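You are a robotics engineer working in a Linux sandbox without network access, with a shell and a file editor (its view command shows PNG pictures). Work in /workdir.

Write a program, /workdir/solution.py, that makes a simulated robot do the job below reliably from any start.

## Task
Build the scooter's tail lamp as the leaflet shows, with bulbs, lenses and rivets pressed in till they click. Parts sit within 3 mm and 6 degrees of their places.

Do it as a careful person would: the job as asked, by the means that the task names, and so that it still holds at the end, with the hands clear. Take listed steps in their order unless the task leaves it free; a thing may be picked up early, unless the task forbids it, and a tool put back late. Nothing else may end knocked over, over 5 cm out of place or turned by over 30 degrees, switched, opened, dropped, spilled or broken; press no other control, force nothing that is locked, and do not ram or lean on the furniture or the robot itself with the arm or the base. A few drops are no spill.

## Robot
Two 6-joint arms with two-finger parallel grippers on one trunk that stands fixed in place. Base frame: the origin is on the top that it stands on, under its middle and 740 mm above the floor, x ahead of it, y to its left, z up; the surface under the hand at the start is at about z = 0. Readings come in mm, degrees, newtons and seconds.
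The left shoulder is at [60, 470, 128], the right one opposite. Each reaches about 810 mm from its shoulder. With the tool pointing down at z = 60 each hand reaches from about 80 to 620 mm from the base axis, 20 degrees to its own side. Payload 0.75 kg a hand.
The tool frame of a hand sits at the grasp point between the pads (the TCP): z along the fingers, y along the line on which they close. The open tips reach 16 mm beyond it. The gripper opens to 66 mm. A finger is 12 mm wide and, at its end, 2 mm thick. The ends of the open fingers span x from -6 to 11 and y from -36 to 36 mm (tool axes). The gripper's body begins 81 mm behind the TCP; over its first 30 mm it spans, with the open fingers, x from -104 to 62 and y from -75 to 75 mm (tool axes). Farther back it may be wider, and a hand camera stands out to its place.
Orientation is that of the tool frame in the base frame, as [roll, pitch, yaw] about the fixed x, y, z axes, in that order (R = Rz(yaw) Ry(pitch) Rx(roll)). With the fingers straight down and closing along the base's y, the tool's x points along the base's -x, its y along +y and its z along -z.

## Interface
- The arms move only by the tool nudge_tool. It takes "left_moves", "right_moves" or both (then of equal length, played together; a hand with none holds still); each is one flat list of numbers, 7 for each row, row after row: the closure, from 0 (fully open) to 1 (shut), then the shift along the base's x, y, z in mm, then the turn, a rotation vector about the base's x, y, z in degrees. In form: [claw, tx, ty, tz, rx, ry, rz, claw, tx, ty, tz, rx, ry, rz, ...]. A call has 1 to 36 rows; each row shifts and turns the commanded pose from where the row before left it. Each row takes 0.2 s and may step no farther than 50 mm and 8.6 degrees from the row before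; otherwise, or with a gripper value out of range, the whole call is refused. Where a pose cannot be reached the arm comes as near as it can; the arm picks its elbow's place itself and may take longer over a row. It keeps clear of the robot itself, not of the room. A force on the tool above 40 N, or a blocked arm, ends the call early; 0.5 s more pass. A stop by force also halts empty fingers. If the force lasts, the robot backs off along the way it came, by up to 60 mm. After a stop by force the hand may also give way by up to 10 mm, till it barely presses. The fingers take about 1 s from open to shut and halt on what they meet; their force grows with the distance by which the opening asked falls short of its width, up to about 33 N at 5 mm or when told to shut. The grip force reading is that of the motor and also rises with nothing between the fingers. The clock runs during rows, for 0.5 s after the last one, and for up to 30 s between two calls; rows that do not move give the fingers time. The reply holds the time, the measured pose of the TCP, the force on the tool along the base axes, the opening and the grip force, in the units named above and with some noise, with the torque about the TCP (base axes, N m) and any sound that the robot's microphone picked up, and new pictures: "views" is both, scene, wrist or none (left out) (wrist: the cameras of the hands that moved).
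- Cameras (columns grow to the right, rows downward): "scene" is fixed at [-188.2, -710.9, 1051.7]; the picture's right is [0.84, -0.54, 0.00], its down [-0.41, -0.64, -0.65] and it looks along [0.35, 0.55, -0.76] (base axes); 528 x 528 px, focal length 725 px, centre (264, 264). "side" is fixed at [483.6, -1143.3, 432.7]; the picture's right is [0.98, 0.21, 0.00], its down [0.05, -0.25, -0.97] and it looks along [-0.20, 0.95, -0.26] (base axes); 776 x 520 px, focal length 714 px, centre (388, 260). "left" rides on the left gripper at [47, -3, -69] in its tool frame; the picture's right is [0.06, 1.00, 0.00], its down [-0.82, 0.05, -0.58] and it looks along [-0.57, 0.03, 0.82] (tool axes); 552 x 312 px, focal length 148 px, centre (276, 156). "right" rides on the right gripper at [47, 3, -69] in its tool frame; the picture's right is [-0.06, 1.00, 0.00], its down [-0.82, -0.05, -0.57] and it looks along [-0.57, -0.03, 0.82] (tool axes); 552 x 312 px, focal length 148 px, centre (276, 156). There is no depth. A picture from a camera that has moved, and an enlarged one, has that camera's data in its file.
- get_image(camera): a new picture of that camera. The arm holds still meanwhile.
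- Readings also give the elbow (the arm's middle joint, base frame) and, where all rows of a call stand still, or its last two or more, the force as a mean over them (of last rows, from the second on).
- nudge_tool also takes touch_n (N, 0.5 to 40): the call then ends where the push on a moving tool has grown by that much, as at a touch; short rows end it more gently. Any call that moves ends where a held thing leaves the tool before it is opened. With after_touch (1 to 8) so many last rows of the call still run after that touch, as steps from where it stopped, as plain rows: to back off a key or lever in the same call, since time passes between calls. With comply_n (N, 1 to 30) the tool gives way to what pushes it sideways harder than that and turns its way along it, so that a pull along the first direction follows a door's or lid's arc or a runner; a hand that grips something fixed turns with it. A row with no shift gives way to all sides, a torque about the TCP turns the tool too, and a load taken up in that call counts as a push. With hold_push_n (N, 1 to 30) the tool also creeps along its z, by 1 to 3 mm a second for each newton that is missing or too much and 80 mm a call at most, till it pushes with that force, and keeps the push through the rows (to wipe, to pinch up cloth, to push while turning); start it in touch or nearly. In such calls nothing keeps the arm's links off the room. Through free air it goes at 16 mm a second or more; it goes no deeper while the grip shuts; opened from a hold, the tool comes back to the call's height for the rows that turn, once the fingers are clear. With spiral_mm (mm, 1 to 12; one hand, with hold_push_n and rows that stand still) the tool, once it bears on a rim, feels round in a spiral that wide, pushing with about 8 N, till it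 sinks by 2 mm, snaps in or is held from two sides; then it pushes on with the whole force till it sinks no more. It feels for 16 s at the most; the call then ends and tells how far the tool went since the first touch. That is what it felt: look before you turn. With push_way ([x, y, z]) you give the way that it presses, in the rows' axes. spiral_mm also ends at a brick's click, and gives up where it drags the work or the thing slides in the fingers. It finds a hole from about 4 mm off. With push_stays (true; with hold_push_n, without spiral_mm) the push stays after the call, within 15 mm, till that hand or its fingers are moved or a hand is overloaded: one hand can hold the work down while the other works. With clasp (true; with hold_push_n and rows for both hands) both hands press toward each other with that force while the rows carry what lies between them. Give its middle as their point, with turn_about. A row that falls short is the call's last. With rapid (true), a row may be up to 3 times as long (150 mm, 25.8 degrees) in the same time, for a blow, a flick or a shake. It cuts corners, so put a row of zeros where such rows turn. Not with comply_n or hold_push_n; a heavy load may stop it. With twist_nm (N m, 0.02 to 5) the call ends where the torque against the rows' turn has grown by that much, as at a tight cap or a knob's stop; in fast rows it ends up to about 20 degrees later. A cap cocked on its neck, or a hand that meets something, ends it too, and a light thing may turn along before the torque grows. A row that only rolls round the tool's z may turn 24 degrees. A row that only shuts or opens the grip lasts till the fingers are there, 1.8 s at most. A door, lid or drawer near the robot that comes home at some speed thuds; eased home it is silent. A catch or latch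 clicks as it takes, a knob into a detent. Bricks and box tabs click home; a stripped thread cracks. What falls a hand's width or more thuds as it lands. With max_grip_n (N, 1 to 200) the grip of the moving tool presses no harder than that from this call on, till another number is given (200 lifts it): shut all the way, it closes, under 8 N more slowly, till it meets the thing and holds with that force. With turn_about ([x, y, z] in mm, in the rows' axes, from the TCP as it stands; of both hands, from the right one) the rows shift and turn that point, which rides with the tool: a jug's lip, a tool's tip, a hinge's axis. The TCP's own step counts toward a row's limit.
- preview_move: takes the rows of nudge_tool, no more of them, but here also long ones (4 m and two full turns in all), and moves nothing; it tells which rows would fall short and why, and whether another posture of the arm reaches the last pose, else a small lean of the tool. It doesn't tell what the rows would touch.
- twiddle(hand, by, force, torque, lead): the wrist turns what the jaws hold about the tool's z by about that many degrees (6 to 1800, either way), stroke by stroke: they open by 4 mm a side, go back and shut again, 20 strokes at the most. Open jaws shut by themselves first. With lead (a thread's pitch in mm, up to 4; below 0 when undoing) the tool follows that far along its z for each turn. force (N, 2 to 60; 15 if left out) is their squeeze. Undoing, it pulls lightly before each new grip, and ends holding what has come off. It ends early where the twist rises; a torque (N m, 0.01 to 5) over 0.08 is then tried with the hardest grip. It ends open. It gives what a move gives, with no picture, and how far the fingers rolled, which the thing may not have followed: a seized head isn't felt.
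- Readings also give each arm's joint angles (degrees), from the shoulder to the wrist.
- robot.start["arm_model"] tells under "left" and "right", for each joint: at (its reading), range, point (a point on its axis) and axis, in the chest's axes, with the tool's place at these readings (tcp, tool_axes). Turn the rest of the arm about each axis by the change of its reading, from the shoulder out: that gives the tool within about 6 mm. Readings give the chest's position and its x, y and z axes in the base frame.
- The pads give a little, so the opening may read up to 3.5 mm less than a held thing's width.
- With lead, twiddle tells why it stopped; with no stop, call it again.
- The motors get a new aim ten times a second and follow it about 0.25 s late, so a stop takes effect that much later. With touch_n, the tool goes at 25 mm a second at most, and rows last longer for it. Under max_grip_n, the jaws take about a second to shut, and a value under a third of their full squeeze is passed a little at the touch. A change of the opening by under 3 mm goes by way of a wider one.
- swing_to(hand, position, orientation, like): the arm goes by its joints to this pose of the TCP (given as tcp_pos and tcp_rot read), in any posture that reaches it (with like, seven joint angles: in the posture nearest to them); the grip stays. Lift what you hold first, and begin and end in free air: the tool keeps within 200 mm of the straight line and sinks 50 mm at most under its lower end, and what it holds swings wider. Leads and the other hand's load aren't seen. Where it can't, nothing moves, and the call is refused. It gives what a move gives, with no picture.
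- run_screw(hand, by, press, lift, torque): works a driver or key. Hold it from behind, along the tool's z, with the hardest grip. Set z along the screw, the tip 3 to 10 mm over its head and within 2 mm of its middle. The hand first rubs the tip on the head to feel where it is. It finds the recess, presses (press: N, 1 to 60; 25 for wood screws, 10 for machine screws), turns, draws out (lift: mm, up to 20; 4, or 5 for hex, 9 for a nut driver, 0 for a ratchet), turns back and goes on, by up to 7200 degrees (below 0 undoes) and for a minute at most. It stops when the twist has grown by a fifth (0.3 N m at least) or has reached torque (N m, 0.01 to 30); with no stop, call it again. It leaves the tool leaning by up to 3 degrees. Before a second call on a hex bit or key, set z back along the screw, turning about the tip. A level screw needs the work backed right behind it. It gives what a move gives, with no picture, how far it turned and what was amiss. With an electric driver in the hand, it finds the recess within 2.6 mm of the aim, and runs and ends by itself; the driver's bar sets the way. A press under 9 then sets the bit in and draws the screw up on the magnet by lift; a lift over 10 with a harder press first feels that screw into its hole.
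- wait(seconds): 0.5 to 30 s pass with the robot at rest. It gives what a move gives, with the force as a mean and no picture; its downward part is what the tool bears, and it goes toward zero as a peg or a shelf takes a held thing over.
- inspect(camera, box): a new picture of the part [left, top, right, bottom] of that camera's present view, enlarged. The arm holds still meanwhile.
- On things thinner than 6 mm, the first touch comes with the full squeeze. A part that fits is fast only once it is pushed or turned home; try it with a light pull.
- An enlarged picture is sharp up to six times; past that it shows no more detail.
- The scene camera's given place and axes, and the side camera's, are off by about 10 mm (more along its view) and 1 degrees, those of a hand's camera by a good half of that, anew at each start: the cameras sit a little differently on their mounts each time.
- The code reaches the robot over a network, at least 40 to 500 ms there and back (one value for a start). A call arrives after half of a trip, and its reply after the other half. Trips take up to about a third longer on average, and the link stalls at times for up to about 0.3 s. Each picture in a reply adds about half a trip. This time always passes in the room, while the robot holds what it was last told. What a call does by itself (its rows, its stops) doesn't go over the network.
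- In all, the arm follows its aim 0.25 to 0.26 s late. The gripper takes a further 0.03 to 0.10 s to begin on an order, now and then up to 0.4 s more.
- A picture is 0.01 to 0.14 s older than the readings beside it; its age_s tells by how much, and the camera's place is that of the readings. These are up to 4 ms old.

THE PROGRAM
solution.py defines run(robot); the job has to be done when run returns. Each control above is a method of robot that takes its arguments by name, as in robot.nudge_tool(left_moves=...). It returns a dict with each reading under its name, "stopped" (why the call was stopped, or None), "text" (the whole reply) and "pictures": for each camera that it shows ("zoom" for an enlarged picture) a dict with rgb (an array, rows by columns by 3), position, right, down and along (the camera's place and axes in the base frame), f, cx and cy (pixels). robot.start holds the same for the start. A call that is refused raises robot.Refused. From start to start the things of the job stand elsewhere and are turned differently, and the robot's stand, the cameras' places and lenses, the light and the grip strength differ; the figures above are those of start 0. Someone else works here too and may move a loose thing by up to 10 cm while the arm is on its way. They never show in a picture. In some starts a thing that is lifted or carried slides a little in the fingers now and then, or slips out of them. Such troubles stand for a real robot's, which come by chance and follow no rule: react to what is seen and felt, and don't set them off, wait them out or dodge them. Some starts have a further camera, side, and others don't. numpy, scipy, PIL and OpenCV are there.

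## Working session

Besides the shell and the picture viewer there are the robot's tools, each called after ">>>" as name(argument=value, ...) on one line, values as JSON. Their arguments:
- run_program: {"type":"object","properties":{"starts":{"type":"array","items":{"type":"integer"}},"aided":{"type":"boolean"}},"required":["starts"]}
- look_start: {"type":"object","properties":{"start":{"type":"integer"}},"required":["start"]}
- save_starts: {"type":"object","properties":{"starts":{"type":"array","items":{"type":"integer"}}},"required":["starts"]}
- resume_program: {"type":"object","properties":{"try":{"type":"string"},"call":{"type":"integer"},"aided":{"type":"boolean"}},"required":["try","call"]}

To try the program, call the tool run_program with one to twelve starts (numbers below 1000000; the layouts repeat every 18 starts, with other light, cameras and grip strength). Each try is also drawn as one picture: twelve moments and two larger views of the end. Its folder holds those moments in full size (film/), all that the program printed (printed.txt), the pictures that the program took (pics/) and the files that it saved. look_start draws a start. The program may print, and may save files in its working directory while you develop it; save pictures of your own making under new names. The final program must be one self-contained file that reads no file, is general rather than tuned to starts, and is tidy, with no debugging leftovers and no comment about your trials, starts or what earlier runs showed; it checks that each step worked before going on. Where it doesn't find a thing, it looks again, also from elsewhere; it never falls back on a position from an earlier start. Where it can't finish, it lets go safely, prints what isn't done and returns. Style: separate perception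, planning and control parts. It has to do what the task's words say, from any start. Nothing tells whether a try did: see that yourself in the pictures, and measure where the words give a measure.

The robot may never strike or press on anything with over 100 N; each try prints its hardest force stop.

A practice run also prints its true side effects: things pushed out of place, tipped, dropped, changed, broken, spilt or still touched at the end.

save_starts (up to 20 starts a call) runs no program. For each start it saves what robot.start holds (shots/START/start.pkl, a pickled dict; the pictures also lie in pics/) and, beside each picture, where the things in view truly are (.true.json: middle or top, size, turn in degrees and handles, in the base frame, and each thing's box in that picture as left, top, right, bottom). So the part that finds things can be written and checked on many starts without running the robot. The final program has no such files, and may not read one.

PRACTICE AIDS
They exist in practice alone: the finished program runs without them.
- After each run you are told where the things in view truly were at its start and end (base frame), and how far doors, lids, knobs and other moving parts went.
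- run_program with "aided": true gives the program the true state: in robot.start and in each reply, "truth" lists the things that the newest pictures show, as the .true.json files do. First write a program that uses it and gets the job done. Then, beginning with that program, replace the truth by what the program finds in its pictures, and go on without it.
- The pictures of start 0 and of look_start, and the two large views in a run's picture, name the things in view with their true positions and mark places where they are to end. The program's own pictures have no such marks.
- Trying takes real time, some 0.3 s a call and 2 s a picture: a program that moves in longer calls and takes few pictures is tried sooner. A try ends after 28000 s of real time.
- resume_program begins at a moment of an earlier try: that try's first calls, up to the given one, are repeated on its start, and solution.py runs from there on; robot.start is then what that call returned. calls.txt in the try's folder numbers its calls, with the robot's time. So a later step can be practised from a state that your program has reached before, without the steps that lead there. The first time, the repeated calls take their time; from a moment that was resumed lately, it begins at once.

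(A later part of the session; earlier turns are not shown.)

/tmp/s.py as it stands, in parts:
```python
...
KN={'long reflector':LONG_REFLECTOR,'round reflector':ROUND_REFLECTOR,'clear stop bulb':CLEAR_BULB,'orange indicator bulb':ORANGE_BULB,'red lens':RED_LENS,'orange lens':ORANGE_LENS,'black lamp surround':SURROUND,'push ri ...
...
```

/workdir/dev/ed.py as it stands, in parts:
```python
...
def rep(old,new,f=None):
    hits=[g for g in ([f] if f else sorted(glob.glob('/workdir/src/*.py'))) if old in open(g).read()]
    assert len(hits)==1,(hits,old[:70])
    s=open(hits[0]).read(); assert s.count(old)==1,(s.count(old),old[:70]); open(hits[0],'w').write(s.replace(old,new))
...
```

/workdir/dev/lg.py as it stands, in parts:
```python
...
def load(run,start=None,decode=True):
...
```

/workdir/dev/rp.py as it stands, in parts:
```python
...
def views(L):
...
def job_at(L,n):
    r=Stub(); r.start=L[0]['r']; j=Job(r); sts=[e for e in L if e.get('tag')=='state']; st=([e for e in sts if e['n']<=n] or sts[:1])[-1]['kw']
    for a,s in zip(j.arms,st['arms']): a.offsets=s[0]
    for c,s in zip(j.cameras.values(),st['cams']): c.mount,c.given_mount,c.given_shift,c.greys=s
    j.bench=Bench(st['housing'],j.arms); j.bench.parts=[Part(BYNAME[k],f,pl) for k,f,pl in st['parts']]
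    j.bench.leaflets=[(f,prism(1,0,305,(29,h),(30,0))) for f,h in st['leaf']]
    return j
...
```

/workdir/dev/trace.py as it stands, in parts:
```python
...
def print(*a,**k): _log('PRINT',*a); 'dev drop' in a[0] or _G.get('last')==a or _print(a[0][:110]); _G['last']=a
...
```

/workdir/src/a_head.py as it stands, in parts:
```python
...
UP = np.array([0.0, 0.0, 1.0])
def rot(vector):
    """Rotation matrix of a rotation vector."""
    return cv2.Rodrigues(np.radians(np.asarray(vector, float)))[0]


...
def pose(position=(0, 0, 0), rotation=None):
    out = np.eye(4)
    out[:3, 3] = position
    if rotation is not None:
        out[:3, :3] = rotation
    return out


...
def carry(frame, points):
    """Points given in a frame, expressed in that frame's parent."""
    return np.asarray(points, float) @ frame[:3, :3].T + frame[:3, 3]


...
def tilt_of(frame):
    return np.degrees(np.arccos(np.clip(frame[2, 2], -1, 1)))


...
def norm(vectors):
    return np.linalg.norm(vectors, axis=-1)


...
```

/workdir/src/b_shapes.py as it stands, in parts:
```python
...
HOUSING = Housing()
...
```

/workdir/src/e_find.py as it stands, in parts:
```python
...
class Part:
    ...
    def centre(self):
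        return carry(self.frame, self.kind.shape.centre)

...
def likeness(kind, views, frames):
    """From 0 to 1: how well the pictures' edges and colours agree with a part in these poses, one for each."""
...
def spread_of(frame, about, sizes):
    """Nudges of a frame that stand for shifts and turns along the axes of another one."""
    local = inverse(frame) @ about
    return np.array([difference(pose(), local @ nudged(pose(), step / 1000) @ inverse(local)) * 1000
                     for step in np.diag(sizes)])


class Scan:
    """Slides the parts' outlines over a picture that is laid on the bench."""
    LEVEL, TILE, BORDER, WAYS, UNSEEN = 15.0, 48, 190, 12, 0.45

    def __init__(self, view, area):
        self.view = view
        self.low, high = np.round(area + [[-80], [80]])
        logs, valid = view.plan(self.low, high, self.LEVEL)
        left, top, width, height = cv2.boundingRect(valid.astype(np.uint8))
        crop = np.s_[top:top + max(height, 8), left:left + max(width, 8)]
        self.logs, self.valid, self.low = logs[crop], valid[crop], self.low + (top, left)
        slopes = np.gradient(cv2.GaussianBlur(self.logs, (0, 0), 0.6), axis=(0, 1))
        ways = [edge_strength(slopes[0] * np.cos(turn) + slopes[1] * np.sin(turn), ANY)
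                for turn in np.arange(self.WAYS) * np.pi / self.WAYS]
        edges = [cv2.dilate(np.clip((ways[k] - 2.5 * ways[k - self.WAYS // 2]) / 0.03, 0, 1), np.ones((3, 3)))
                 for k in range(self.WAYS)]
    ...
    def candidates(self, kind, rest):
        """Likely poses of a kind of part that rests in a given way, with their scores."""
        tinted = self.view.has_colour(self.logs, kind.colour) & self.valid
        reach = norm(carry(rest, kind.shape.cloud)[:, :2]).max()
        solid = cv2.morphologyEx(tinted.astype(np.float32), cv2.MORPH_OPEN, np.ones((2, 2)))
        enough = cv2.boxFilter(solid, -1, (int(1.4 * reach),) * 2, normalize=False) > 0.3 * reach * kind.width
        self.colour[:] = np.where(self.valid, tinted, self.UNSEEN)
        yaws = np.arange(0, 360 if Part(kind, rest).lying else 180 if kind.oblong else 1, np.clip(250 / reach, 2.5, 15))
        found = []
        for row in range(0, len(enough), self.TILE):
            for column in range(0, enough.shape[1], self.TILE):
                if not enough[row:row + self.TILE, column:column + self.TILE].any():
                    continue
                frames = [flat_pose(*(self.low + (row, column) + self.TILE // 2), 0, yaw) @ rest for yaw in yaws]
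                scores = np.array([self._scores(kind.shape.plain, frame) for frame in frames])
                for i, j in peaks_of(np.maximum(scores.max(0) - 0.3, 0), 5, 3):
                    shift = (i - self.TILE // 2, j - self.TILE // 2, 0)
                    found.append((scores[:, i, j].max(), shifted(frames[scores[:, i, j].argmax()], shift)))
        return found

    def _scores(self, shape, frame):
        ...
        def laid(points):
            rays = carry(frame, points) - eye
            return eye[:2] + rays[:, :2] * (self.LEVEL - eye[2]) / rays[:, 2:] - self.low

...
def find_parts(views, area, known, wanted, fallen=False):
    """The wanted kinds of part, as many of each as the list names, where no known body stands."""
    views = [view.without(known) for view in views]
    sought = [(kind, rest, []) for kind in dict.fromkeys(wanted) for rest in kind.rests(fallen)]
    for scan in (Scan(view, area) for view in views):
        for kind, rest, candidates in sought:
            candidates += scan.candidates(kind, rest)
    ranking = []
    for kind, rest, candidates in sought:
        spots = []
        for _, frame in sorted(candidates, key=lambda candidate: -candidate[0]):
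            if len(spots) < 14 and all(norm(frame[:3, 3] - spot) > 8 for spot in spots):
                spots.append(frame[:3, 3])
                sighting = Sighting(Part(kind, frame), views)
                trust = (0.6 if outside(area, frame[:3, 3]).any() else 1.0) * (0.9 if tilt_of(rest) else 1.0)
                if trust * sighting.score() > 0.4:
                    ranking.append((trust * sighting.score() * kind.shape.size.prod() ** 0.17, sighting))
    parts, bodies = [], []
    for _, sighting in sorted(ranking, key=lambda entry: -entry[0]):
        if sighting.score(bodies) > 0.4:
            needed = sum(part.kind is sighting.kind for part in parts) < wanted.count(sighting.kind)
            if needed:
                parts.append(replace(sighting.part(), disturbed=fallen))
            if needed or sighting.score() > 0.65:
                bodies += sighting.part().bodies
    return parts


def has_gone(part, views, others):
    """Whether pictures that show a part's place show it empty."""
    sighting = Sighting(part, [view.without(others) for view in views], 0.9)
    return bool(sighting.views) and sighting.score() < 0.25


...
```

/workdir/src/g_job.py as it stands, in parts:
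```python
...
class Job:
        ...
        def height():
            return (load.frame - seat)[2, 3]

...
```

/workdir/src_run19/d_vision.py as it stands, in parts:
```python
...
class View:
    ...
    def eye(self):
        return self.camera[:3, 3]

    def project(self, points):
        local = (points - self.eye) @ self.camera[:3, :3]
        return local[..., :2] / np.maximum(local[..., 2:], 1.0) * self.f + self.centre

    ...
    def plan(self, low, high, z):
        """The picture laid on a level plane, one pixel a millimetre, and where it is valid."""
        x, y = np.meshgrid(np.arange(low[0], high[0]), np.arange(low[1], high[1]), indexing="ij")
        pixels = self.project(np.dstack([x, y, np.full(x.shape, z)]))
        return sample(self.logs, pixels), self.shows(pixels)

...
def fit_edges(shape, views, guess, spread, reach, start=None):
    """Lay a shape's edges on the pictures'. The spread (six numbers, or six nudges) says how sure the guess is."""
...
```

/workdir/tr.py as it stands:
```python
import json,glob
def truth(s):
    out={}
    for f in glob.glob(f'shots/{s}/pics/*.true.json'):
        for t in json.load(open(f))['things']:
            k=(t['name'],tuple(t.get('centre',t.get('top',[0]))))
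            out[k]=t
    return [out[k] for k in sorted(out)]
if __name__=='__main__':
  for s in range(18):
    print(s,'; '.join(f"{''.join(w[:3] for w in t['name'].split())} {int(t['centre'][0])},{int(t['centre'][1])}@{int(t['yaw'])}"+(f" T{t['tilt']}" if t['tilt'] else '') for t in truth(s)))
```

```bash
cd /workdir && cat dev/drop2.py && cat dev/rp.py && cat dev/vw.py && cat dev/rec.py dev/trace.py && cat dev/drop.py
```

```text
# dev only: let parts fall over the housing and take pictures of how they land
_MODES=[(CLEAR_BULB,ORANGE_BULB),(ORANGE_LENS,RED_LENS),(LONG_REFLECTOR,ROUND_REFLECTOR),(CLEAR_BULB,ORANGE_BULB),(ORANGE_LENS,RED_LENS),(LONG_REFLECTOR,ROUND_REFLECTOR),(CLEAR_BULB,ORANGE_BULB),(SURROUND,)]
for _M in range(8):
    try: _os.mkdir(f'/tmp/mode{_M}'); break
    except FileExistsError: pass
_rng=np.random.default_rng(_M)
_lih=Job.look_in_hand
def _drop(j):
    l=j.load; k=l.part.kind; _lih(j)
    if k not in _MODES[_M]: return
    a=l.arm; place=min(j.bench.free_places(k),key=lambda u:norm((j.bench.seat(k,u)-l.frame)[:2,3]))
    a.move(shifted(a.tool,np.r_[_rng.normal(0,(1,1,1,9,9,9,4,4)[_M],2),0]))
    _log('DROP',k.name,f0(l.frame[:3,3])); a.set_opening(l.width+12); a.set_opening(l.width+12); j.load=None; a.move(shifted(a.tool,70*UP))
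    cam=j.cameras[a]; spot=np.r_[j.bench.seat(k,place)[:2,3],50]
    for d,lean,roll in ((220,-6,0),(200,22,0),(200,-6,-28*a.sign)):
        j.travel(a,cam.watching(spot,d,hand_rotation(0,lean,roll),6),66); cam.look_wide(2.5)
    l.part.place=place; l.part.frame=j.bench.seat(k,place); a.snaps+=max(0,j.clicks_lacking())
    if j.bench.next_kind() not in _MODES[_M]: raise GiveUp('dev end %d'%_M)
    raise _Next()
class _Next(Exception): pass
Job.look_in_hand=_drop
_fo=Job.fit_one
def _fit(j,k):
    try: _fo(j,k)
    except _Next: pass
Job.fit_one=_fit
"""helpers to replay logged views"""
from pre import *
import solution as S
from solution import *
from tr import truth
KN=kinds(); BYNAME={k.name:k for k in ORDER}
def views(L):
    out=[]
    for e in L:
        if e['name']=='inspect': p=e['r']['pictures']['zoom']
        if e.get('tag')=='view':
            kw=e['kw']; v=View(p,kw['camera'],kw['grey']); v.tool=kw['tool']; v.n=e['n']; v.side=kw['what']; v.picture=p
            for f in HAND.fingers(kw['w']): v.hide(carry(v.tool,f[f[:,2]>-55]))
            v.fits=[]; out.append(v)
        if e.get('tag')=='fit': out[-1].fits.append(e['kw'])
    return out
class Stub: pass
def job_at(L,n):
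    r=Stub(); r.start=L[0]['r']; j=Job(r); sts=[e for e in L if e.get('tag')=='state']; st=([e for e in sts if e['n']<=n] or sts[:1])[-1]['kw']
    for a,s in zip(j.arms,st['arms']): a.offsets=s[0]
    for c,s in zip(j.cameras.values(),st['cams']): c.mount,c.given_mount,c.given_shift,c.greys=s
    j.bench=Bench(st['housing'],j.arms); j.bench.parts=[Part(BYNAME[k],f,pl) for k,f,pl in st['parts']]
    j.bench.leaflets=[(f,prism(1,0,305,(29,h),(30,0))) for f,h in st['leaf']]
    return j
def calls(L,lo,hi):
    j=job_at(L,lo)
    for e in L:
        if not lo<=e['n']<=hi: continue
        if e.get('tag')=='log': print(e['n'],'   ',e['kw']['s'][:150])
        if e['name']=='nudge_tool':
            a=[a for a in j.arms if a.side+'_moves' in e['kw']][0]; a._read(e['r']); rows=np.reshape(e['kw'][a.side+'_moves'],(-1,7))
            print(e['n'],a.side[0],len(rows),'sum',rows[:,1:4].sum(0).round(1),'pad',carry(a.tool,Hand.PAD).round(1),'w',a.width,'F',a.force.round(),'q',a.motors.round(),e['r'].get('heard') or '',(e['r']['stopped'] or '')[:60])
if __name__=='__main__':
    a=sys.argv; calls(load(a[1],a[2],False),int(a[3]),int(a[4]))
"""vw.py RUN START n n n ...: logged views with their fits"""
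from rp import *
a=sys.argv; L=load(a[1],a[2]); V={v.n:v for v in views(L)}; ims=[]
for n in map(int,a[3:]):
    v=V[n]; im=big(v,1,.8)
    for f in v.fits:
        sh=BYNAME[f['kind']].shape
        for F,col in ((f['guess'],(255,0,0)),(f['frame'],(0,255,0))):
            if F is not None and (col[1] or f['frame'] is None): dots(im,v.project(carry(F,sh.edges(carry(inverse(F),v.eye)).points)),1,col,.8)
    im=cv2.resize(im,(552,312)); cv2.putText(im,str(n),(2,14),0,.5,(0,255,255)); ims.append(im)
if len(ims)%2: ims.append(ims[0]*0)
cv2.imwrite('v/a.png',np.vstack([np.hstack(ims[i:i+2]) for i in range(0,len(ims),2)]))
import pickle as _pk, time as _tm, os as _os, cv2 as _cv
class Rec:
    """dev only: records all calls"""
    def __init__(s, robot):
        s._r=robot; s.Refused=robot.Refused; s.start=robot.start; s.n=0
        s.f=open('log.pkl','wb'); s._dump('start',{},robot.start,0)
    def _dump(s,name,kw,r,dt):
        q=dict(r); q["pictures"]={} if _os.environ.get("DRY") else {c:{k:(v if k!='rgb' else _cv.imencode('.png',v)[1]) for k,v in p.items()} for c,p in r.get('pictures',{}).items()}
        _pk.dump(dict(n=s.n,name=name,kw=kw,r=q,dt=dt),s.f); s.f.flush()
    def note(s,tag,/,**kw):
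        _pk.dump(dict(n=s.n,name='note',tag=tag,kw=kw,r={}),s.f); s.f.flush()
    def __getattr__(s,name):
        fn=getattr(s._r,name)
        def call(**kw):
            t=_tm.time(); r=fn(**kw); s.n+=1; s._dump(name,kw,r,_tm.time()-t); return r
        return call
def f1(v): return ' '.join(f'{x:.1f}' for x in np.atleast_1d(v))
def f0(v): return ' '.join(f'{x:.0f}' for x in np.atleast_1d(v))
_G={}
def _log(*s): 'r' in _G and _G['r'].note('log',s=' '.join(str(x) for x in s))
def _after(owner,name,fn,before=None):
    get,put=(owner.__getitem__,owner.__setitem__) if isinstance(owner,dict) else (lambda n:getattr(owner,n),lambda n,v:setattr(owner,n,v))
    old=get(name)
    def new(*a,**k):
        if before: before(*a,**k)
        r=old(*a,**k)
        if fn: fn(r,*a,**k)
        return r
    put(name,new)
def _state(j):
    P=lambda p:(p.kind.name,p.frame,p.place)
    return dict(arms=[(a.offsets,a.command,a.command_known,a.claw) for a in j.arms],cams=[(c.mount,c.given_mount,c.given_shift,c.greys) for c in j.cameras.values()],housing=j.bench.housing,
      parts=[P(p) for p in j.bench.parts],leaf=[(f,s.half[1]) for f,s in j.bench.leaflets],working=j.working and j.working.side)
_g=globals()
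_after(_g,'fit_edges',lambda r,*a,**k:_G.__setitem__('sup',_G.get('sup',[])+[r.support]))
def _sup(): s=_G.pop('sup',[0]); return f'sup {s[0]:.2f}/{max(s):.2f}/{s[-1]:.2f}#{len(s)}'
_clr=lambda *a,**k:_G.pop('sup',0)
_after(HandCamera,'look_at_box',lambda v,c,b:_G['r'].note('view',what=c.arm.side,camera=v.camera,tool=v.tool,w=c.arm.width,grey=np.median(c.greys,0) if c.greys else 0.))
_after(Job,'calibrate',lambda r,j:_log('housing',f1(j.bench.housing[:3,3]),f1(yaw_of(j.bench.housing)),[len(c.greys) for c in j.cameras.values()]))
_after(_g,'find_parts',lambda r,v,a,k,w,fallen=0:_log('find',len(v),'views want',len(w),'got',len(r),[(p.kind.name,f0(p.centre),f0(tilt_of(p.frame)),f'{s:.2f}') for p in r for s in [Sighting(p,v).score(k)] if len(w)<13 or s<.6]))
def _loc(r,p,v,b,l):
    _G['r'].note('fit',what='locate',kind=p.kind.name,guess=p.frame,frame=r); _log('locate',None if r is None else f1(difference(p.frame,r))+f' z {r[2,3]:.1f} like {likeness(p.kind,[v],[r]):.2f}',_sup())
_after(_g,'locate',_loc,_clr)
def _inh(r,k,v,h):
    _G['r'].note('fit',what='hand',kind=k.name,guess=v.tool@h,frame=None if r is None else v.tool@r); _log('inhand',None if r is None else f1(difference(pose(Hand.PAD),r@inverse(h)@pose(Hand.PAD))),_sup())
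_after(_g,'locate_in_hand',_inh,_clr)
_after(_g,'sits_at',lambda r,p,v,b:(_G['r'].note('fit',what='sits',kind=p.kind.name,guess=p.frame,frame=p.frame),_log('sits' if r else 'NOTSITS',p.kind.name,_sup())),_clr)
_after(Job,'fit_one',None,lambda j,k:(_G['r'].note('state',**_state(j)),_log('==',k.name)))
_after(Job,'take',lambda r,j,p,g:_log('took',g.arm.side,f0(p.centre),'lean',f0(180-tilt_of(g.hold)),'cost',f1(g.cost),'w',g.arm.width))
def _ph(r,a,goal,point,**k):
    j=_G['job']; e=carry(a.tool,point)-carry(goal,point); y=a.tool[:3,1]; _log('pressed',j.load.part.kind.name if j.load else 'BYTIP','err',f1([e@np.cross(UP,y),e@y,e[2]]),'u',f0(carry(inverse(j.bench.housing),carry(goal,point))[0]),a.side,'snaps',sum(x.snaps for x in j.arms),'pops',sum(x.pops for x in j.arms))
_after(Arm,'press_home',_ph)
_after(Job,'__init__',lambda r,j,rb:_G.__setitem__('job',j))
_after(Job,'push',None,lambda j,p:print('PUSH '+p.kind.name+' '+f0(p.place)))
_after(Job,"put_down",None,lambda j,s:_log("PUTDOWN",f0(s[:3,3]),f0(tilt_of(s)),f0(yaw_of(s))))
_print=print
def print(*a,**k): _log('PRINT',*a); 'dev drop' in a[0] or _G.get('last')==a or _print(a[0][:110]); _G['last']=a
_run=run
def run(robot):
    _G['r']=Rec(robot); t=_tm.process_time(); _run(_G['r']); _log('cpu',round(_tm.process_time()-t)); j=_G['job']; _print('snaps',sum(x.snaps for x in j.arms),'pops',sum(x.pops for x in j.arms))
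# dev only: let parts fall on purpose, to practise the recovery
_DROPS={CLEAR_BULB:2,ORANGE_BULB:2,RIVET:2,ROUND_REFLECTOR:1,LONG_REFLECTOR:1,ORANGE_LENS:1,RED_LENS:1}
_SHARE=0.0
_ins=Job.insert
def _insert(j,seat):
    l=j.load; k=l.part.kind; key=(k,len(j.bench.free_places(k)))
    if _DROPS.get(k,0)>0 and key not in _G:
        _DROPS[k]-=1; _G[key]=1
        if _SHARE:
            way=(seat-l.frame)[:3,3]*(1,1,0); rng=np.random.default_rng(int(abs(way[0])*1000))
            j.travel(l.arm,raised_clear(j.bench,shifted(l.arm.tool,way*_SHARE+np.r_[rng.normal(0,12,2),0]),j.riding_points(l.arm.width),58,l.part))
        _log('DROP',k.name,f0(l.frame[:3,3]))
        l.arm.set_opening(l.width+12); l.arm.set_opening(l.width+12)
        if _SHARE: l.arm.move(shifted(l.arm.tool,40*UP))
        l.arm.set_opening(0); l.arm._guess_command()
        raise Stopped('dev drop')
    return _ins(j,seat)
Job.insert=_insert
_att=Job.attempt
def _attempt(j,step,*a):
    _G['searches']=0
    try: return _att(j,step,*a)
    except GiveUp as e:
        if not a: raise
        _log('SKIP',a[0].name,e); j.knocks=0; j.recover(); k=a[0]
        for p in j.bench.loose(k)[:len(j.bench.loose(k))-len(j.bench.free_places(k))+1]: j.bench.parts.remove(p); j.bench.fixed+=p.bodies
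        j.bench.parts.append(Part(k,flat_pose(0,0,-500),j.bench.free_places(k)[0]))
Job.attempt=_attempt
def _cnt(j,k):
    _G['searches']+=1
    if _G['searches']>3: raise GiveUp('dev: enough searching')
_after(Job,'search',None,_cnt)
Job.check_lamp=lambda j:None
```

```bash
cd /workdir && for s in 54 55 56 60 61 67 83 89; do echo == $s; cat runs/024_start$s/printed.txt | head -40; done
```

```text
== 54
Cannot finish: dev end 3
Not done: orange lens not fitted; orange lens not fitted; red lens not fitted; surround not fitted; rivet not 
snaps 4 pops 0
== 55
Cannot finish: dev end 1
Not done: surround not fitted; rivet not fitted; rivet not fitted
snaps 7 pops 0
== 56
Cannot finish: dev end 2
Not done: clear bulb not fitted; clear bulb not fitted; orange bulb not fitted; orange bulb not fitted; orange
snaps 0 pops 0
== 60
Setback: the long reflector is not where it was
Cannot finish: dev end 4
Not done: surround not fitted; rivet not fitted; rivet not fitted
snaps 7 pops 0
== 61
Cannot finish: dev end 0
Not done: orange lens not fitted; orange lens not fitted; red lens not fitted; surround not fitted; rivet not 
snaps 4 pops 0
== 67
Cannot finish: dev end 5
Not done: clear bulb not fitted; clear bulb not fitted; orange bulb not fitted; orange bulb not fitted; orange
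snaps 0 pops 0
== 83
Setback: the round reflector is not where it was
Cannot finish: dev end 6
Not done: orange lens not fitted; orange lens not fitted; red lens not fitted; surround not fitted; rivet not 
snaps 4 pops 0
== 89
Cannot finish: dev end 7
Not done: rivet not fitted; rivet not fitted
snaps 7 pops 0
```

```bash
cd /workdir && cat py; cat dev/pre.py; cat dev/tr.py; cat dev/ed.py; ./build final; cat > dev/oh.py <<'EOF'
"""the drops over the housing of run 24: views and truth"""
from rp import *
def drops(run,s):
    L=load(run,s); V={v.n:v for v in views(L)}; out=[]
    for e in L:
        if e.get('tag')=='log' and e['kw']['s'].startswith('DROP'):
            n=e['n']; name=' '.join(e['kw']['s'].split()[1:-3]); vs=[V[k] for k in sorted(V) if k>n][:3]
            tr=[x['r'].get('truth') for x in L if x['name']=='inspect' and x['n'] in [v.n for v in vs]]
            out.append(dict(s=s,n=n,kind=BYNAME[name],views=vs,truth=tr,job=job_at(L,n),at=np.array(e['kw']['s'].split()[-3:],float)))
    return out
if __name__=='__main__':
    rows=[]
    for s in sys.argv[1:]:
        for d in drops('024',s):
            row=[]
            for v in d['views']:
                c=v.project(np.r_[d['at'][:2],50]).astype(int); im=np.pad(v.rgb,((200,200),(200,200),(0,0)))[c[1]+200-70:c[1]+200+70,c[0]+200-90:c[0]+200+90]
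                row.append(im[...,::-1])
            rows.append(np.hstack(row))
    print(d['truth'][0][:2] if d['truth'][0] else None)
    if len(rows)%2: rows.append(rows[0]*0)
    cv2.imwrite('v/a.png',np.vstack([np.hstack(rows[i:i+2]) for i in range(0,len(rows),2)]))
EOF
./py dev/oh.py 54 61 83
```

```text
#!/bin/bash
cd /workdir; OMP_NUM_THREADS=1 OPENBLAS_NUM_THREADS=1 PYTHONPATH=$PYTHONPATH:/workdir/dev exec python3 "$@"
import sys; sys.path[:0]=['/workdir/dev','/workdir']
import numpy as np,cv2,pickle,json,time
from lg import load
from kin import *
from plot import plot
from mont import mont
np.set_printoptions(precision=2,suppress=True,linewidth=200)
from cam import *
def getviews(L,what=None):
    import solution as S
    out=[]
    for e in L:
        if e['name']=='inspect': p=e['r']['pictures']['zoom']
        if e.get('tag')=='view' and what in(None,e['kw']['what']):
            v=S.View(p,e['kw']['camera']); v.kw=e['kw']; v.tool=e['kw']['tool']; v.n=e['n']; out.append(v)
    return out
def big(v,s=1,gamma=1):
    return cv2.resize((255*(v.rgb[...,::-1]/255.)**gamma).astype(np.uint8),None,fx=s,fy=s,interpolation=cv2.INTER_CUBIC)
def dots(im,uv,s=1,col=(0,255,0),r=1):
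    for u in np.atleast_2d(uv):
        if abs(u).max()<5000: cv2.circle(im,tuple(int(v) for v in np.round(((u+.5)*s-.5)*16)),int(r*16),col,-1,cv2.LINE_AA,4)
    return im
def kinds():
    import solution as S
    return {'long reflector':S.LONG_REFLECTOR,'round reflector':S.ROUND_REFLECTOR,'clear stop bulb':S.CLEAR_BULB,'orange indicator bulb':S.ORANGE_BULB,'red lens':S.RED_LENS,'orange lens':S.ORANGE_LENS,'black lamp surround':S.SURROUND,'push rivet':S.RIVET}
import glob
def rep(old,new,f=None):
    hits=[g for g in ([f] if f else sorted(glob.glob('/workdir/src/*.py'))) if old in open(g).read()]
    assert len(hits)==1,(hits,old[:70])
    s=open(hits[0]).read(); assert s.count(old)==1,(s.count(old),old[:70]); open(hits[0],'w').write(s.replace(old,new))
def between(a,b,new):
    hits=[g for g in sorted(glob.glob('/workdir/src/*.py')) if a in open(g).read()]
    assert len(hits)==1,(hits,a)
    s=open(hits[0]).read(); assert s.count(a)==1,a; i=s.index(a); j=s.index(b,i+len(a)) if b else len(s); open(hits[0],'w').write(s[:i]+new+s[j:])
[{'name': 'long reflector', 'centre': [263.0, -40.0, 44.0], 'size': [84.0, 36.0, 20.0], 'yaw': -90.0, 'tilt': 0, 'foot_top_z': [34.0, 54.0]}, {'name': 'round reflector', 'centre': [263.0, -117.0, 44.0], 'size': [36.0, 36.0, 20.0], 'yaw': -9.0, 'tilt': 0, 'foot_top_z': [34.0, 54.0]}]cat: dev/tr.py: No such file or directory
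```

View /workdir/v/a.png

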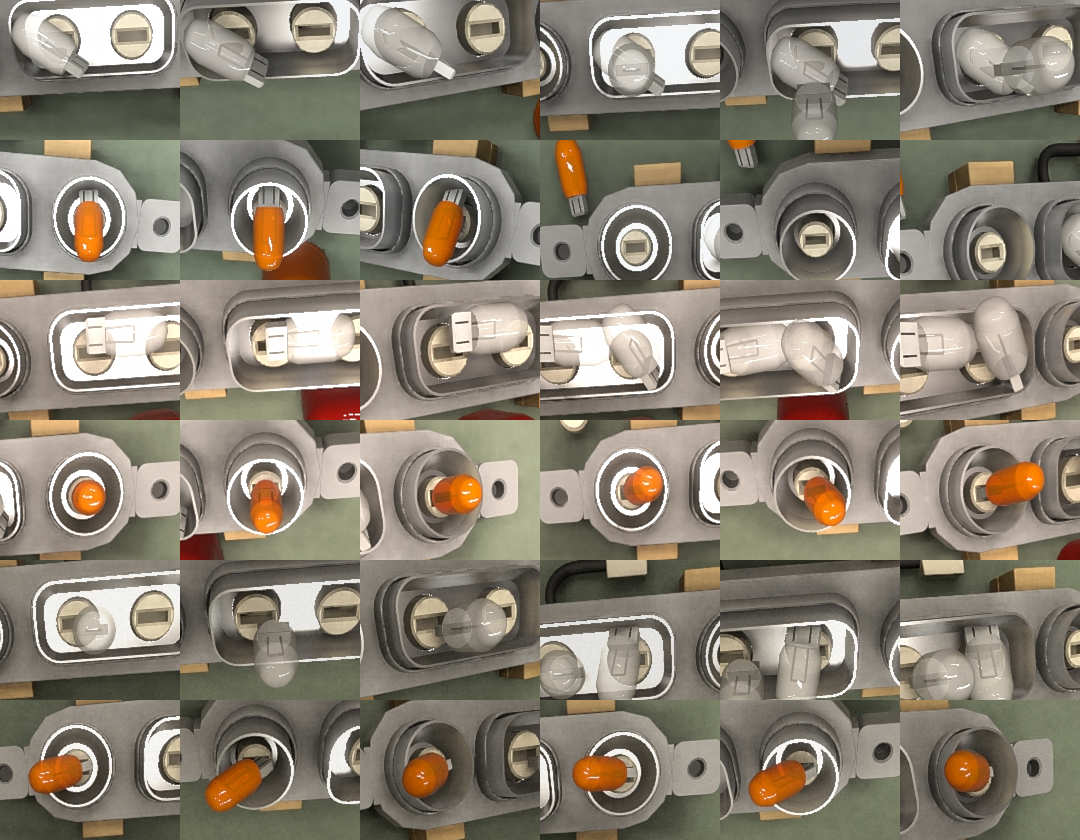

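```bash
cd /workdir && rm -rf src_run25 && cp -r src src_run25 && cat > /tmp/e.py <<'EOF'
from ed import *
rep('''    """Slides the parts' outlines over a picture that is laid on the bench."""
    LEVEL, TILE, BORDER, WAYS, UNSEEN = 15.0, 48, 190, 12, 0.45

    def __init__(self, view, area):
        self.view = view
        self.low, high = np.round(area + [[-80], [80]])
        logs, valid = view.plan(self.low, high, self.LEVEL)''','''    """Slides the parts' outlines over a picture that is laid on a level plane at about their height."""
    TILE, BORDER, WAYS, UNSEEN = 48, 190, 12, 0.45

    def __init__(self, view, area, level):
        self.view, self.level = view, level
        self.low, high = np.round(area)
        logs, valid = view.plan(self.low, high, level)''')
rep("(self.LEVEL - eye[2])","(self.level - eye[2])")
rep("Scan(view, area) for view","Scan(view, area + [[-80], [80]], 15.0) for view")
rep('''        yaws = np.arange(0, 360 if Part(kind, rest).lying else 180 if kind.oblong else 1, np.clip(250 / reach, 2.5, 15))''',
'''        sweep = 360 if 1 < tilt_of(rest) < 179 else 180 if kind.oblong else 1
        yaws = np.arange(0, sweep, np.clip(250 / reach, 2.5, 15))''')
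rep('''def has_gone(''','''def find_perched(kind, views, housing, known):
    """A part that has fallen onto the housing and rests there at any angle, or None. The views are from several sides."""
    shape, corners = kind.shape.plain, carry(housing, HOUSING.corners)[:, :2]
    middle = kind.shape.centre + (kind.seat + 2) * UP
    scan = Scan(views[0], np.array([corners.min(0) - 25, corners.max(0) + 25]), middle[2])
    candidates = [candidate for tip in (0, 22, 45, 68, 90)
                  for candidate in scan.candidates(kind, pose(middle, rot((tip, 0, 0))) @ pose(-kind.shape.centre))]
    out = []
    for sc, frame in sorted(candidates, key=lambda candidate: -candidate[0])[:60]:
        for reach in (4.0, 2.5):
            fit = fit_edges(shape, views, frame, spread_of(frame, frame @ pose(kind.shape.centre), (6, 6, 6, 15, 15, 15)), reach)
            frame = fit.frame
        out.append((fit.support, likeness(kind, views, [frame] * len(views)), sc, Part(kind, frame)))
    return out


def has_gone(''')
EOF
./py /tmp/e.py && ./build final && cat > dev/oh2.py <<'EOF'
from oh import *
INV={v:k for k,v in KN.items()}
for s in sys.argv[1:]:
    for d in drops('024',s):
        k=d['kind']; t=time.time(); out=find_perched(k,d['views'],d['job'].bench.housing,[])
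        T={tuple(x['centre']):x for tr in d['truth'] for x in tr or [] if x['name']==INV[k]}
        print(s,d['n'],k.name,[(x['centre'],x['tilt']) for x in T.values()],f'{time.time()-t:.1f}s')
        seen=[]
        for i,(sup,like,sc,p) in sorted(enumerate(out),key=lambda o:-o[1][0]*o[1][1]):
            if all(norm(p.centre-c)>5 for c in seen) and len(seen)<4:
                seen.append(p.centre); print(f'      #{i} sup {sup:.2f} like {like:.2f} scan {sc:.2f}',p.centre.round(),round(tilt_of(p.frame)),'OK' if any(norm(p.centre-c)<4 for c in T) else '')
EOF
./py dev/oh2.py 54 61 83
```

```text
54 131 clear bulb [([129.0, -155.0, 21.0], 0), ([266.0, -62.0, 55.0], 90)] 3.3s
      #3 sup 0.78 like 0.81 scan 0.91 [266. -63.  54.] 91 OK
      #5 sup 0.61 like 0.69 scan 0.90 [261. -71.  54.] 86 
      #15 sup 0.60 like 0.32 scan 0.72 [257.  35.  54.] 51 
      #7 sup 0.43 like 0.44 scan 0.80 [260. -58.  58.] 11 
54 148 clear bulb [([268.0, -61.0, 85.0], 0), ([266.0, -62.0, 55.0], 90)] 2.9s
      #6 sup 0.64 like 0.74 scan 0.96 [266. -63.  54.] 92 OK
      #8 sup 0.54 like 0.58 scan 0.91 [262. -72.  58.] 54 
      #3 sup 0.51 like 0.52 scan 1.00 [261. -62.  58.] 27 
      #35 sup 0.45 like 0.53 scan 0.63 [256. -73.  58.] 6 
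54 166 orange bulb [([265.0, 36.0, 54.0], 57), ([146.0, -280.0, 19.0], 0)] 1.2s
      #5 sup 0.85 like 0.97 scan 1.00 [266.  34.  53.] 55 OK
      #8 sup 0.68 like 0.88 scan 1.00 [272.  35.  57.] 124 
      #27 sup 0.38 like 0.57 scan 0.58 [263.  35.  59.] 3 
      #11 sup 0.40 like 0.53 scan 0.87 [319.  52.  54.] 74 
54 184 orange bulb [([265.0, 36.0, 54.0], 57), ([226.0, -150.0, 8.0], 90)] 1.4s
      #28 sup 0.95 like 1.00 scan 0.35 [266.  39.  50.] 53 
      #30 sup 0.40 like 0.47 scan 0.34 [274.  28.  58.] 102 
      #19 sup 0.29 like 0.31 scan 0.66 [303.  16.  59.] 11 
      #18 sup 0.30 like 0.29 scan 0.67 [316.  29.  58.] 49 
61 132 clear bulb [([256.0, -43.0, 54.0], 92), ([373.0, -175.0, 21.0], 0)] 3.8s
      #16 sup 0.76 like 0.79 scan 0.75 [260. -45.  54.] 89 
      #8 sup 0.55 like 0.56 scan 0.77 [259. -52.  54.] 62 
      #50 sup 0.54 like 0.51 scan 0.59 [260. -73.  59.] 6 
      #0 sup 0.53 like 0.46 scan 0.85 [267. -64.  48.] 63 
61 151 clear bulb [([256.0, -47.0, 54.0], 108), ([260.0, -17.0, 58.0], 67)] 3.6s
      #5 sup 0.65 like 0.73 scan 0.91 [259. -45.  53.] 78 OK
      #18 sup 0.59 like 0.71 scan 0.83 [259. -53.  55.] 98 
      #27 sup 0.57 like 0.57 scan 0.74 [259. -70.  58.] 16 
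      #3 sup 0.54 like 0.51 scan 0.94 [265. -20.  54.] 8 
61 168 orange bulb [([112.0, -169.0, 19.0], 0), ([263.0, 36.0, 56.0], 0)] 0.6s
      #2 sup 0.85 like 0.97 scan 1.00 [266.  35.  56.] 1 OK
      #6 sup 0.45 like 0.33 scan 0.66 [266.  40.  55.] 60 
      #10 sup 0.38 like 0.28 scan 0.45 [268.  27.  59.] 37 
      #7 sup 0.35 like 0.20 scan 0.47 [271.  44.  53.] 98 
61 187 orange bulb [([262.0, -111.0, 58.0], 18), ([263.0, 36.0, 56.0], 0)] 0.6s
      #1 sup 0.78 like 0.98 scan 1.00 [ 265. -113.   58.] 17 OK
      #9 sup 0.50 like 0.42 scan 0.37 [ 264. -103.   53.] 85 
      #5 sup 0.43 like 0.37 scan 0.59 [ 267. -116.   53.] 37 
      #7 sup 0.39 like 0.31 scan 0.56 [ 264. -108.   60.] 76 
83 138 clear bulb [([267.0, -52.0, 66.0], 0), ([380.0, -190.0, 21.0], 0)] 3.0s
      #1 sup 0.76 like 0.77 scan 0.89 [267. -54.  65.] 1 OK
      #4 sup 0.57 like 0.50 scan 0.81 [264. -60.  67.] 35 
      #30 sup 0.53 like 0.46 scan 0.66 [277. -53.  57.] 85 
      #48 sup 0.53 like 0.44 scan 0.60 [259. -10.  50.] 75 
83 155 clear bulb [([267.0, -52.0, 66.0], 0), ([266.0, -26.0, 56.0], 57)] 2.8s
      #0 sup 0.77 like 0.87 scan 1.00 [267. -54.  65.] 0 OK
      #8 sup 0.74 like 0.73 scan 0.91 [266. -27.  56.] 61 OK
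      #9 sup 0.64 like 0.61 scan 0.90 [270. -29.  59.] 120 
      #17 sup 0.55 like 0.53 scan 0.77 [267. -11.  52.] 80 
83 174 orange bulb [([401.0, -34.0, 19.0], 0), ([265.0, -124.0, 56.0], 51)] 0.5s
      #9 sup 0.74 like 0.99 scan 0.92 [ 265. -126.   57.] 48 OK
      #11 sup 0.55 like 0.58 scan 0.79 [ 266. -124.   44.] 10 
      #8 sup 0.47 like 0.61 scan 1.00 [ 266. -133.   55.] 101 
      #3 sup 0.51 like 0.55 scan 1.00 [ 266. -133.   49.] 60 
83 191 orange bulb [([261.0, 27.0, 56.0], 48), ([265.0, -124.0, 56.0], 51)] 0.7s
      #10 sup 0.78 like 0.99 scan 0.87 [262.  26.  56.] 45 OK
      #14 sup 0.80 like 0.67 scan 0.58 [ 263. -130.   55.] 62 
      #13 sup 0.74 like 0.66 scan 0.64 [ 266. -125.   57.] 21 OK
      #2 sup 0.46 like 0.50 scan 1.00 [262.  20.  46.] 49 
```

```bash
cd /workdir && sed -i 's/len(seen)<4/len(seen)<3/' dev/oh2.py && ./py dev/oh2.py 55 60 56 67 89; ./py dev/oh.py 55 60 56 67 89 >/dev/null
```

```text
55 202 orange lens [([263.0, 36.0, 60.0], 0), ([136.0, 160.0, 24.0], 0)] 1.1s
      #1 sup 0.79 like 0.96 scan 1.00 [268.  36.  58.] 1 
      #9 sup 0.22 like 0.25 scan 0.52 [270.  40.  63.] 66 
      #5 sup 0.23 like 0.21 scan 0.57 [268.  30.  66.] 104 
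55 220 orange lens [([263.0, 36.0, 60.0], 0), ([324.0, -139.0, 23.0], 90)] 1.0s
      #7 sup 0.80 like 0.72 scan 0.45 [268.  37.  58.] 3 
      #0 sup 0.51 like 0.75 scan 0.62 [ 333. -137.   24.] 68 
      #2 sup 0.34 like 0.36 scan 0.59 [ 328. -142.   50.] 89 
55 237 red lens [([252.0, -37.0, 67.0], 23)] 4.2s
      #2 sup 0.63 like 0.86 scan 1.00 [256. -38.  67.] 24 
      #6 sup 0.48 like 0.61 scan 0.93 [260. -40.  60.] 69 
      #8 sup 0.43 like 0.45 scan 0.90 [254. -39.  61.] 103 
60 206 orange lens [([242.0, 29.0, 68.0], 46), ([507.0, 219.0, 24.0], 0)] 2.1s
      #5 sup 0.95 like 0.99 scan 1.00 [237.  29.  66.] 46 
      #24 sup 0.30 like 0.50 scan 0.77 [244.  31.  53.] 19 
      #21 sup 0.33 like 0.43 scan 0.88 [241.  30.  58.] 95 
60 223 orange lens [([242.0, 29.0, 68.0], 46), ([309.0, -151.0, 28.0], 121)] 2.9s
      #0 sup 0.93 like 1.00 scan 1.00 [238.  28.  67.] 46 
      #18 sup 0.51 like 0.54 scan 0.56 [246.  33.  49.] 30 
      #14 sup 0.48 like 0.56 scan 0.62 [241.  28.  63.] 61 
60 243 red lens [([263.0, -44.0, 63.0], 5)] 5.8s
      #1 sup 0.62 like 0.94 scan 1.00 [258. -43.  61.] 6 
      #5 sup 0.32 like 0.39 scan 0.67 [258. -53.  61.] 6 
      #19 sup 0.39 like 0.27 scan 0.41 [303. -49.  56.] 92 
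56 82 long reflector [([263.0, -40.0, 44.0], 0)] 7.4s
      #2 sup 0.86 like 0.89 scan 1.00 [262. -39.  46.] 0 OK
      #13 sup 0.42 like 0.55 scan 0.71 [261. -51.  43.] 66 
      #41 sup 0.39 like 0.46 scan 0.65 [262.   2.  46.] 1 
56 100 round reflector [([117.0, 26.0, 10.0], 0), ([351.0, 35.0, 10.0], 0)] 5.4s
      #3 sup 0.52 like 0.81 scan 0.96 [263.  38.  39.] 22 
      #22 sup 0.47 like 0.60 scan 0.73 [269. -18.  43.] 89 
      #0 sup 0.43 like 0.63 scan 1.00 [262.  37.  47.] 1 
56 120 round reflector [([262.0, -116.0, 44.0], 0), ([351.0, 35.0, 10.0], 0)] 4.9s
      #3 sup 0.86 like 0.90 scan 1.00 [ 262. -114.   46.] 1 OK
      #12 sup 0.47 like 0.58 scan 0.81 [262. -12.  46.] 9 
      #53 sup 0.43 like 0.61 scan 0.59 [264.  39.  37.] 63 
67 83 long reflector [([183.0, -27.0, 18.0], 90)] 10.3s
      #1 sup 0.52 like 0.72 scan 0.91 [264. -39.  40.] 35 
      #2 sup 0.51 like 0.65 scan 0.86 [263. -40.  47.] 52 
      #12 sup 0.43 like 0.42 scan 0.68 [235. -37.  47.] 85 
67 101 round reflector [([195.0, 54.0, 10.0], 0), ([179.0, 100.0, 10.0], 180)] 4.6s
      #6 sup 0.46 like 0.68 scan 0.86 [264.  37.  43.] 43 
      #38 sup 0.44 like 0.66 scan 0.66 [ 263. -108.   46.] 83 
      #29 sup 0.40 like 0.66 scan 0.70 [ 263. -115.   37.] 62 
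67 119 round reflector [([482.0, -208.0, 18.0], 90), ([179.0, 100.0, 10.0], 180)] 5.2s
      #2 sup 0.53 like 0.79 scan 0.89 [ 265. -115.   36.] 26 
      #48 sup 0.44 like 0.65 scan 0.60 [265.  36.  40.] 63 
      #1 sup 0.43 like 0.65 scan 0.98 [ 264. -115.   45.] 4 
89 260 surround [([263.0, -40.0, 41.0], 0)] 11.2s
      #0 sup 0.52 like 0.16 scan 0.38 [260. -40.  42.] 1 OK
      #5 sup 0.31 like 0.10 scan 0.33 [261. -44.  44.] 22 
      #2 sup 0.33 like 0.09 scan 0.36 [260. -31.  42.] 2 
```

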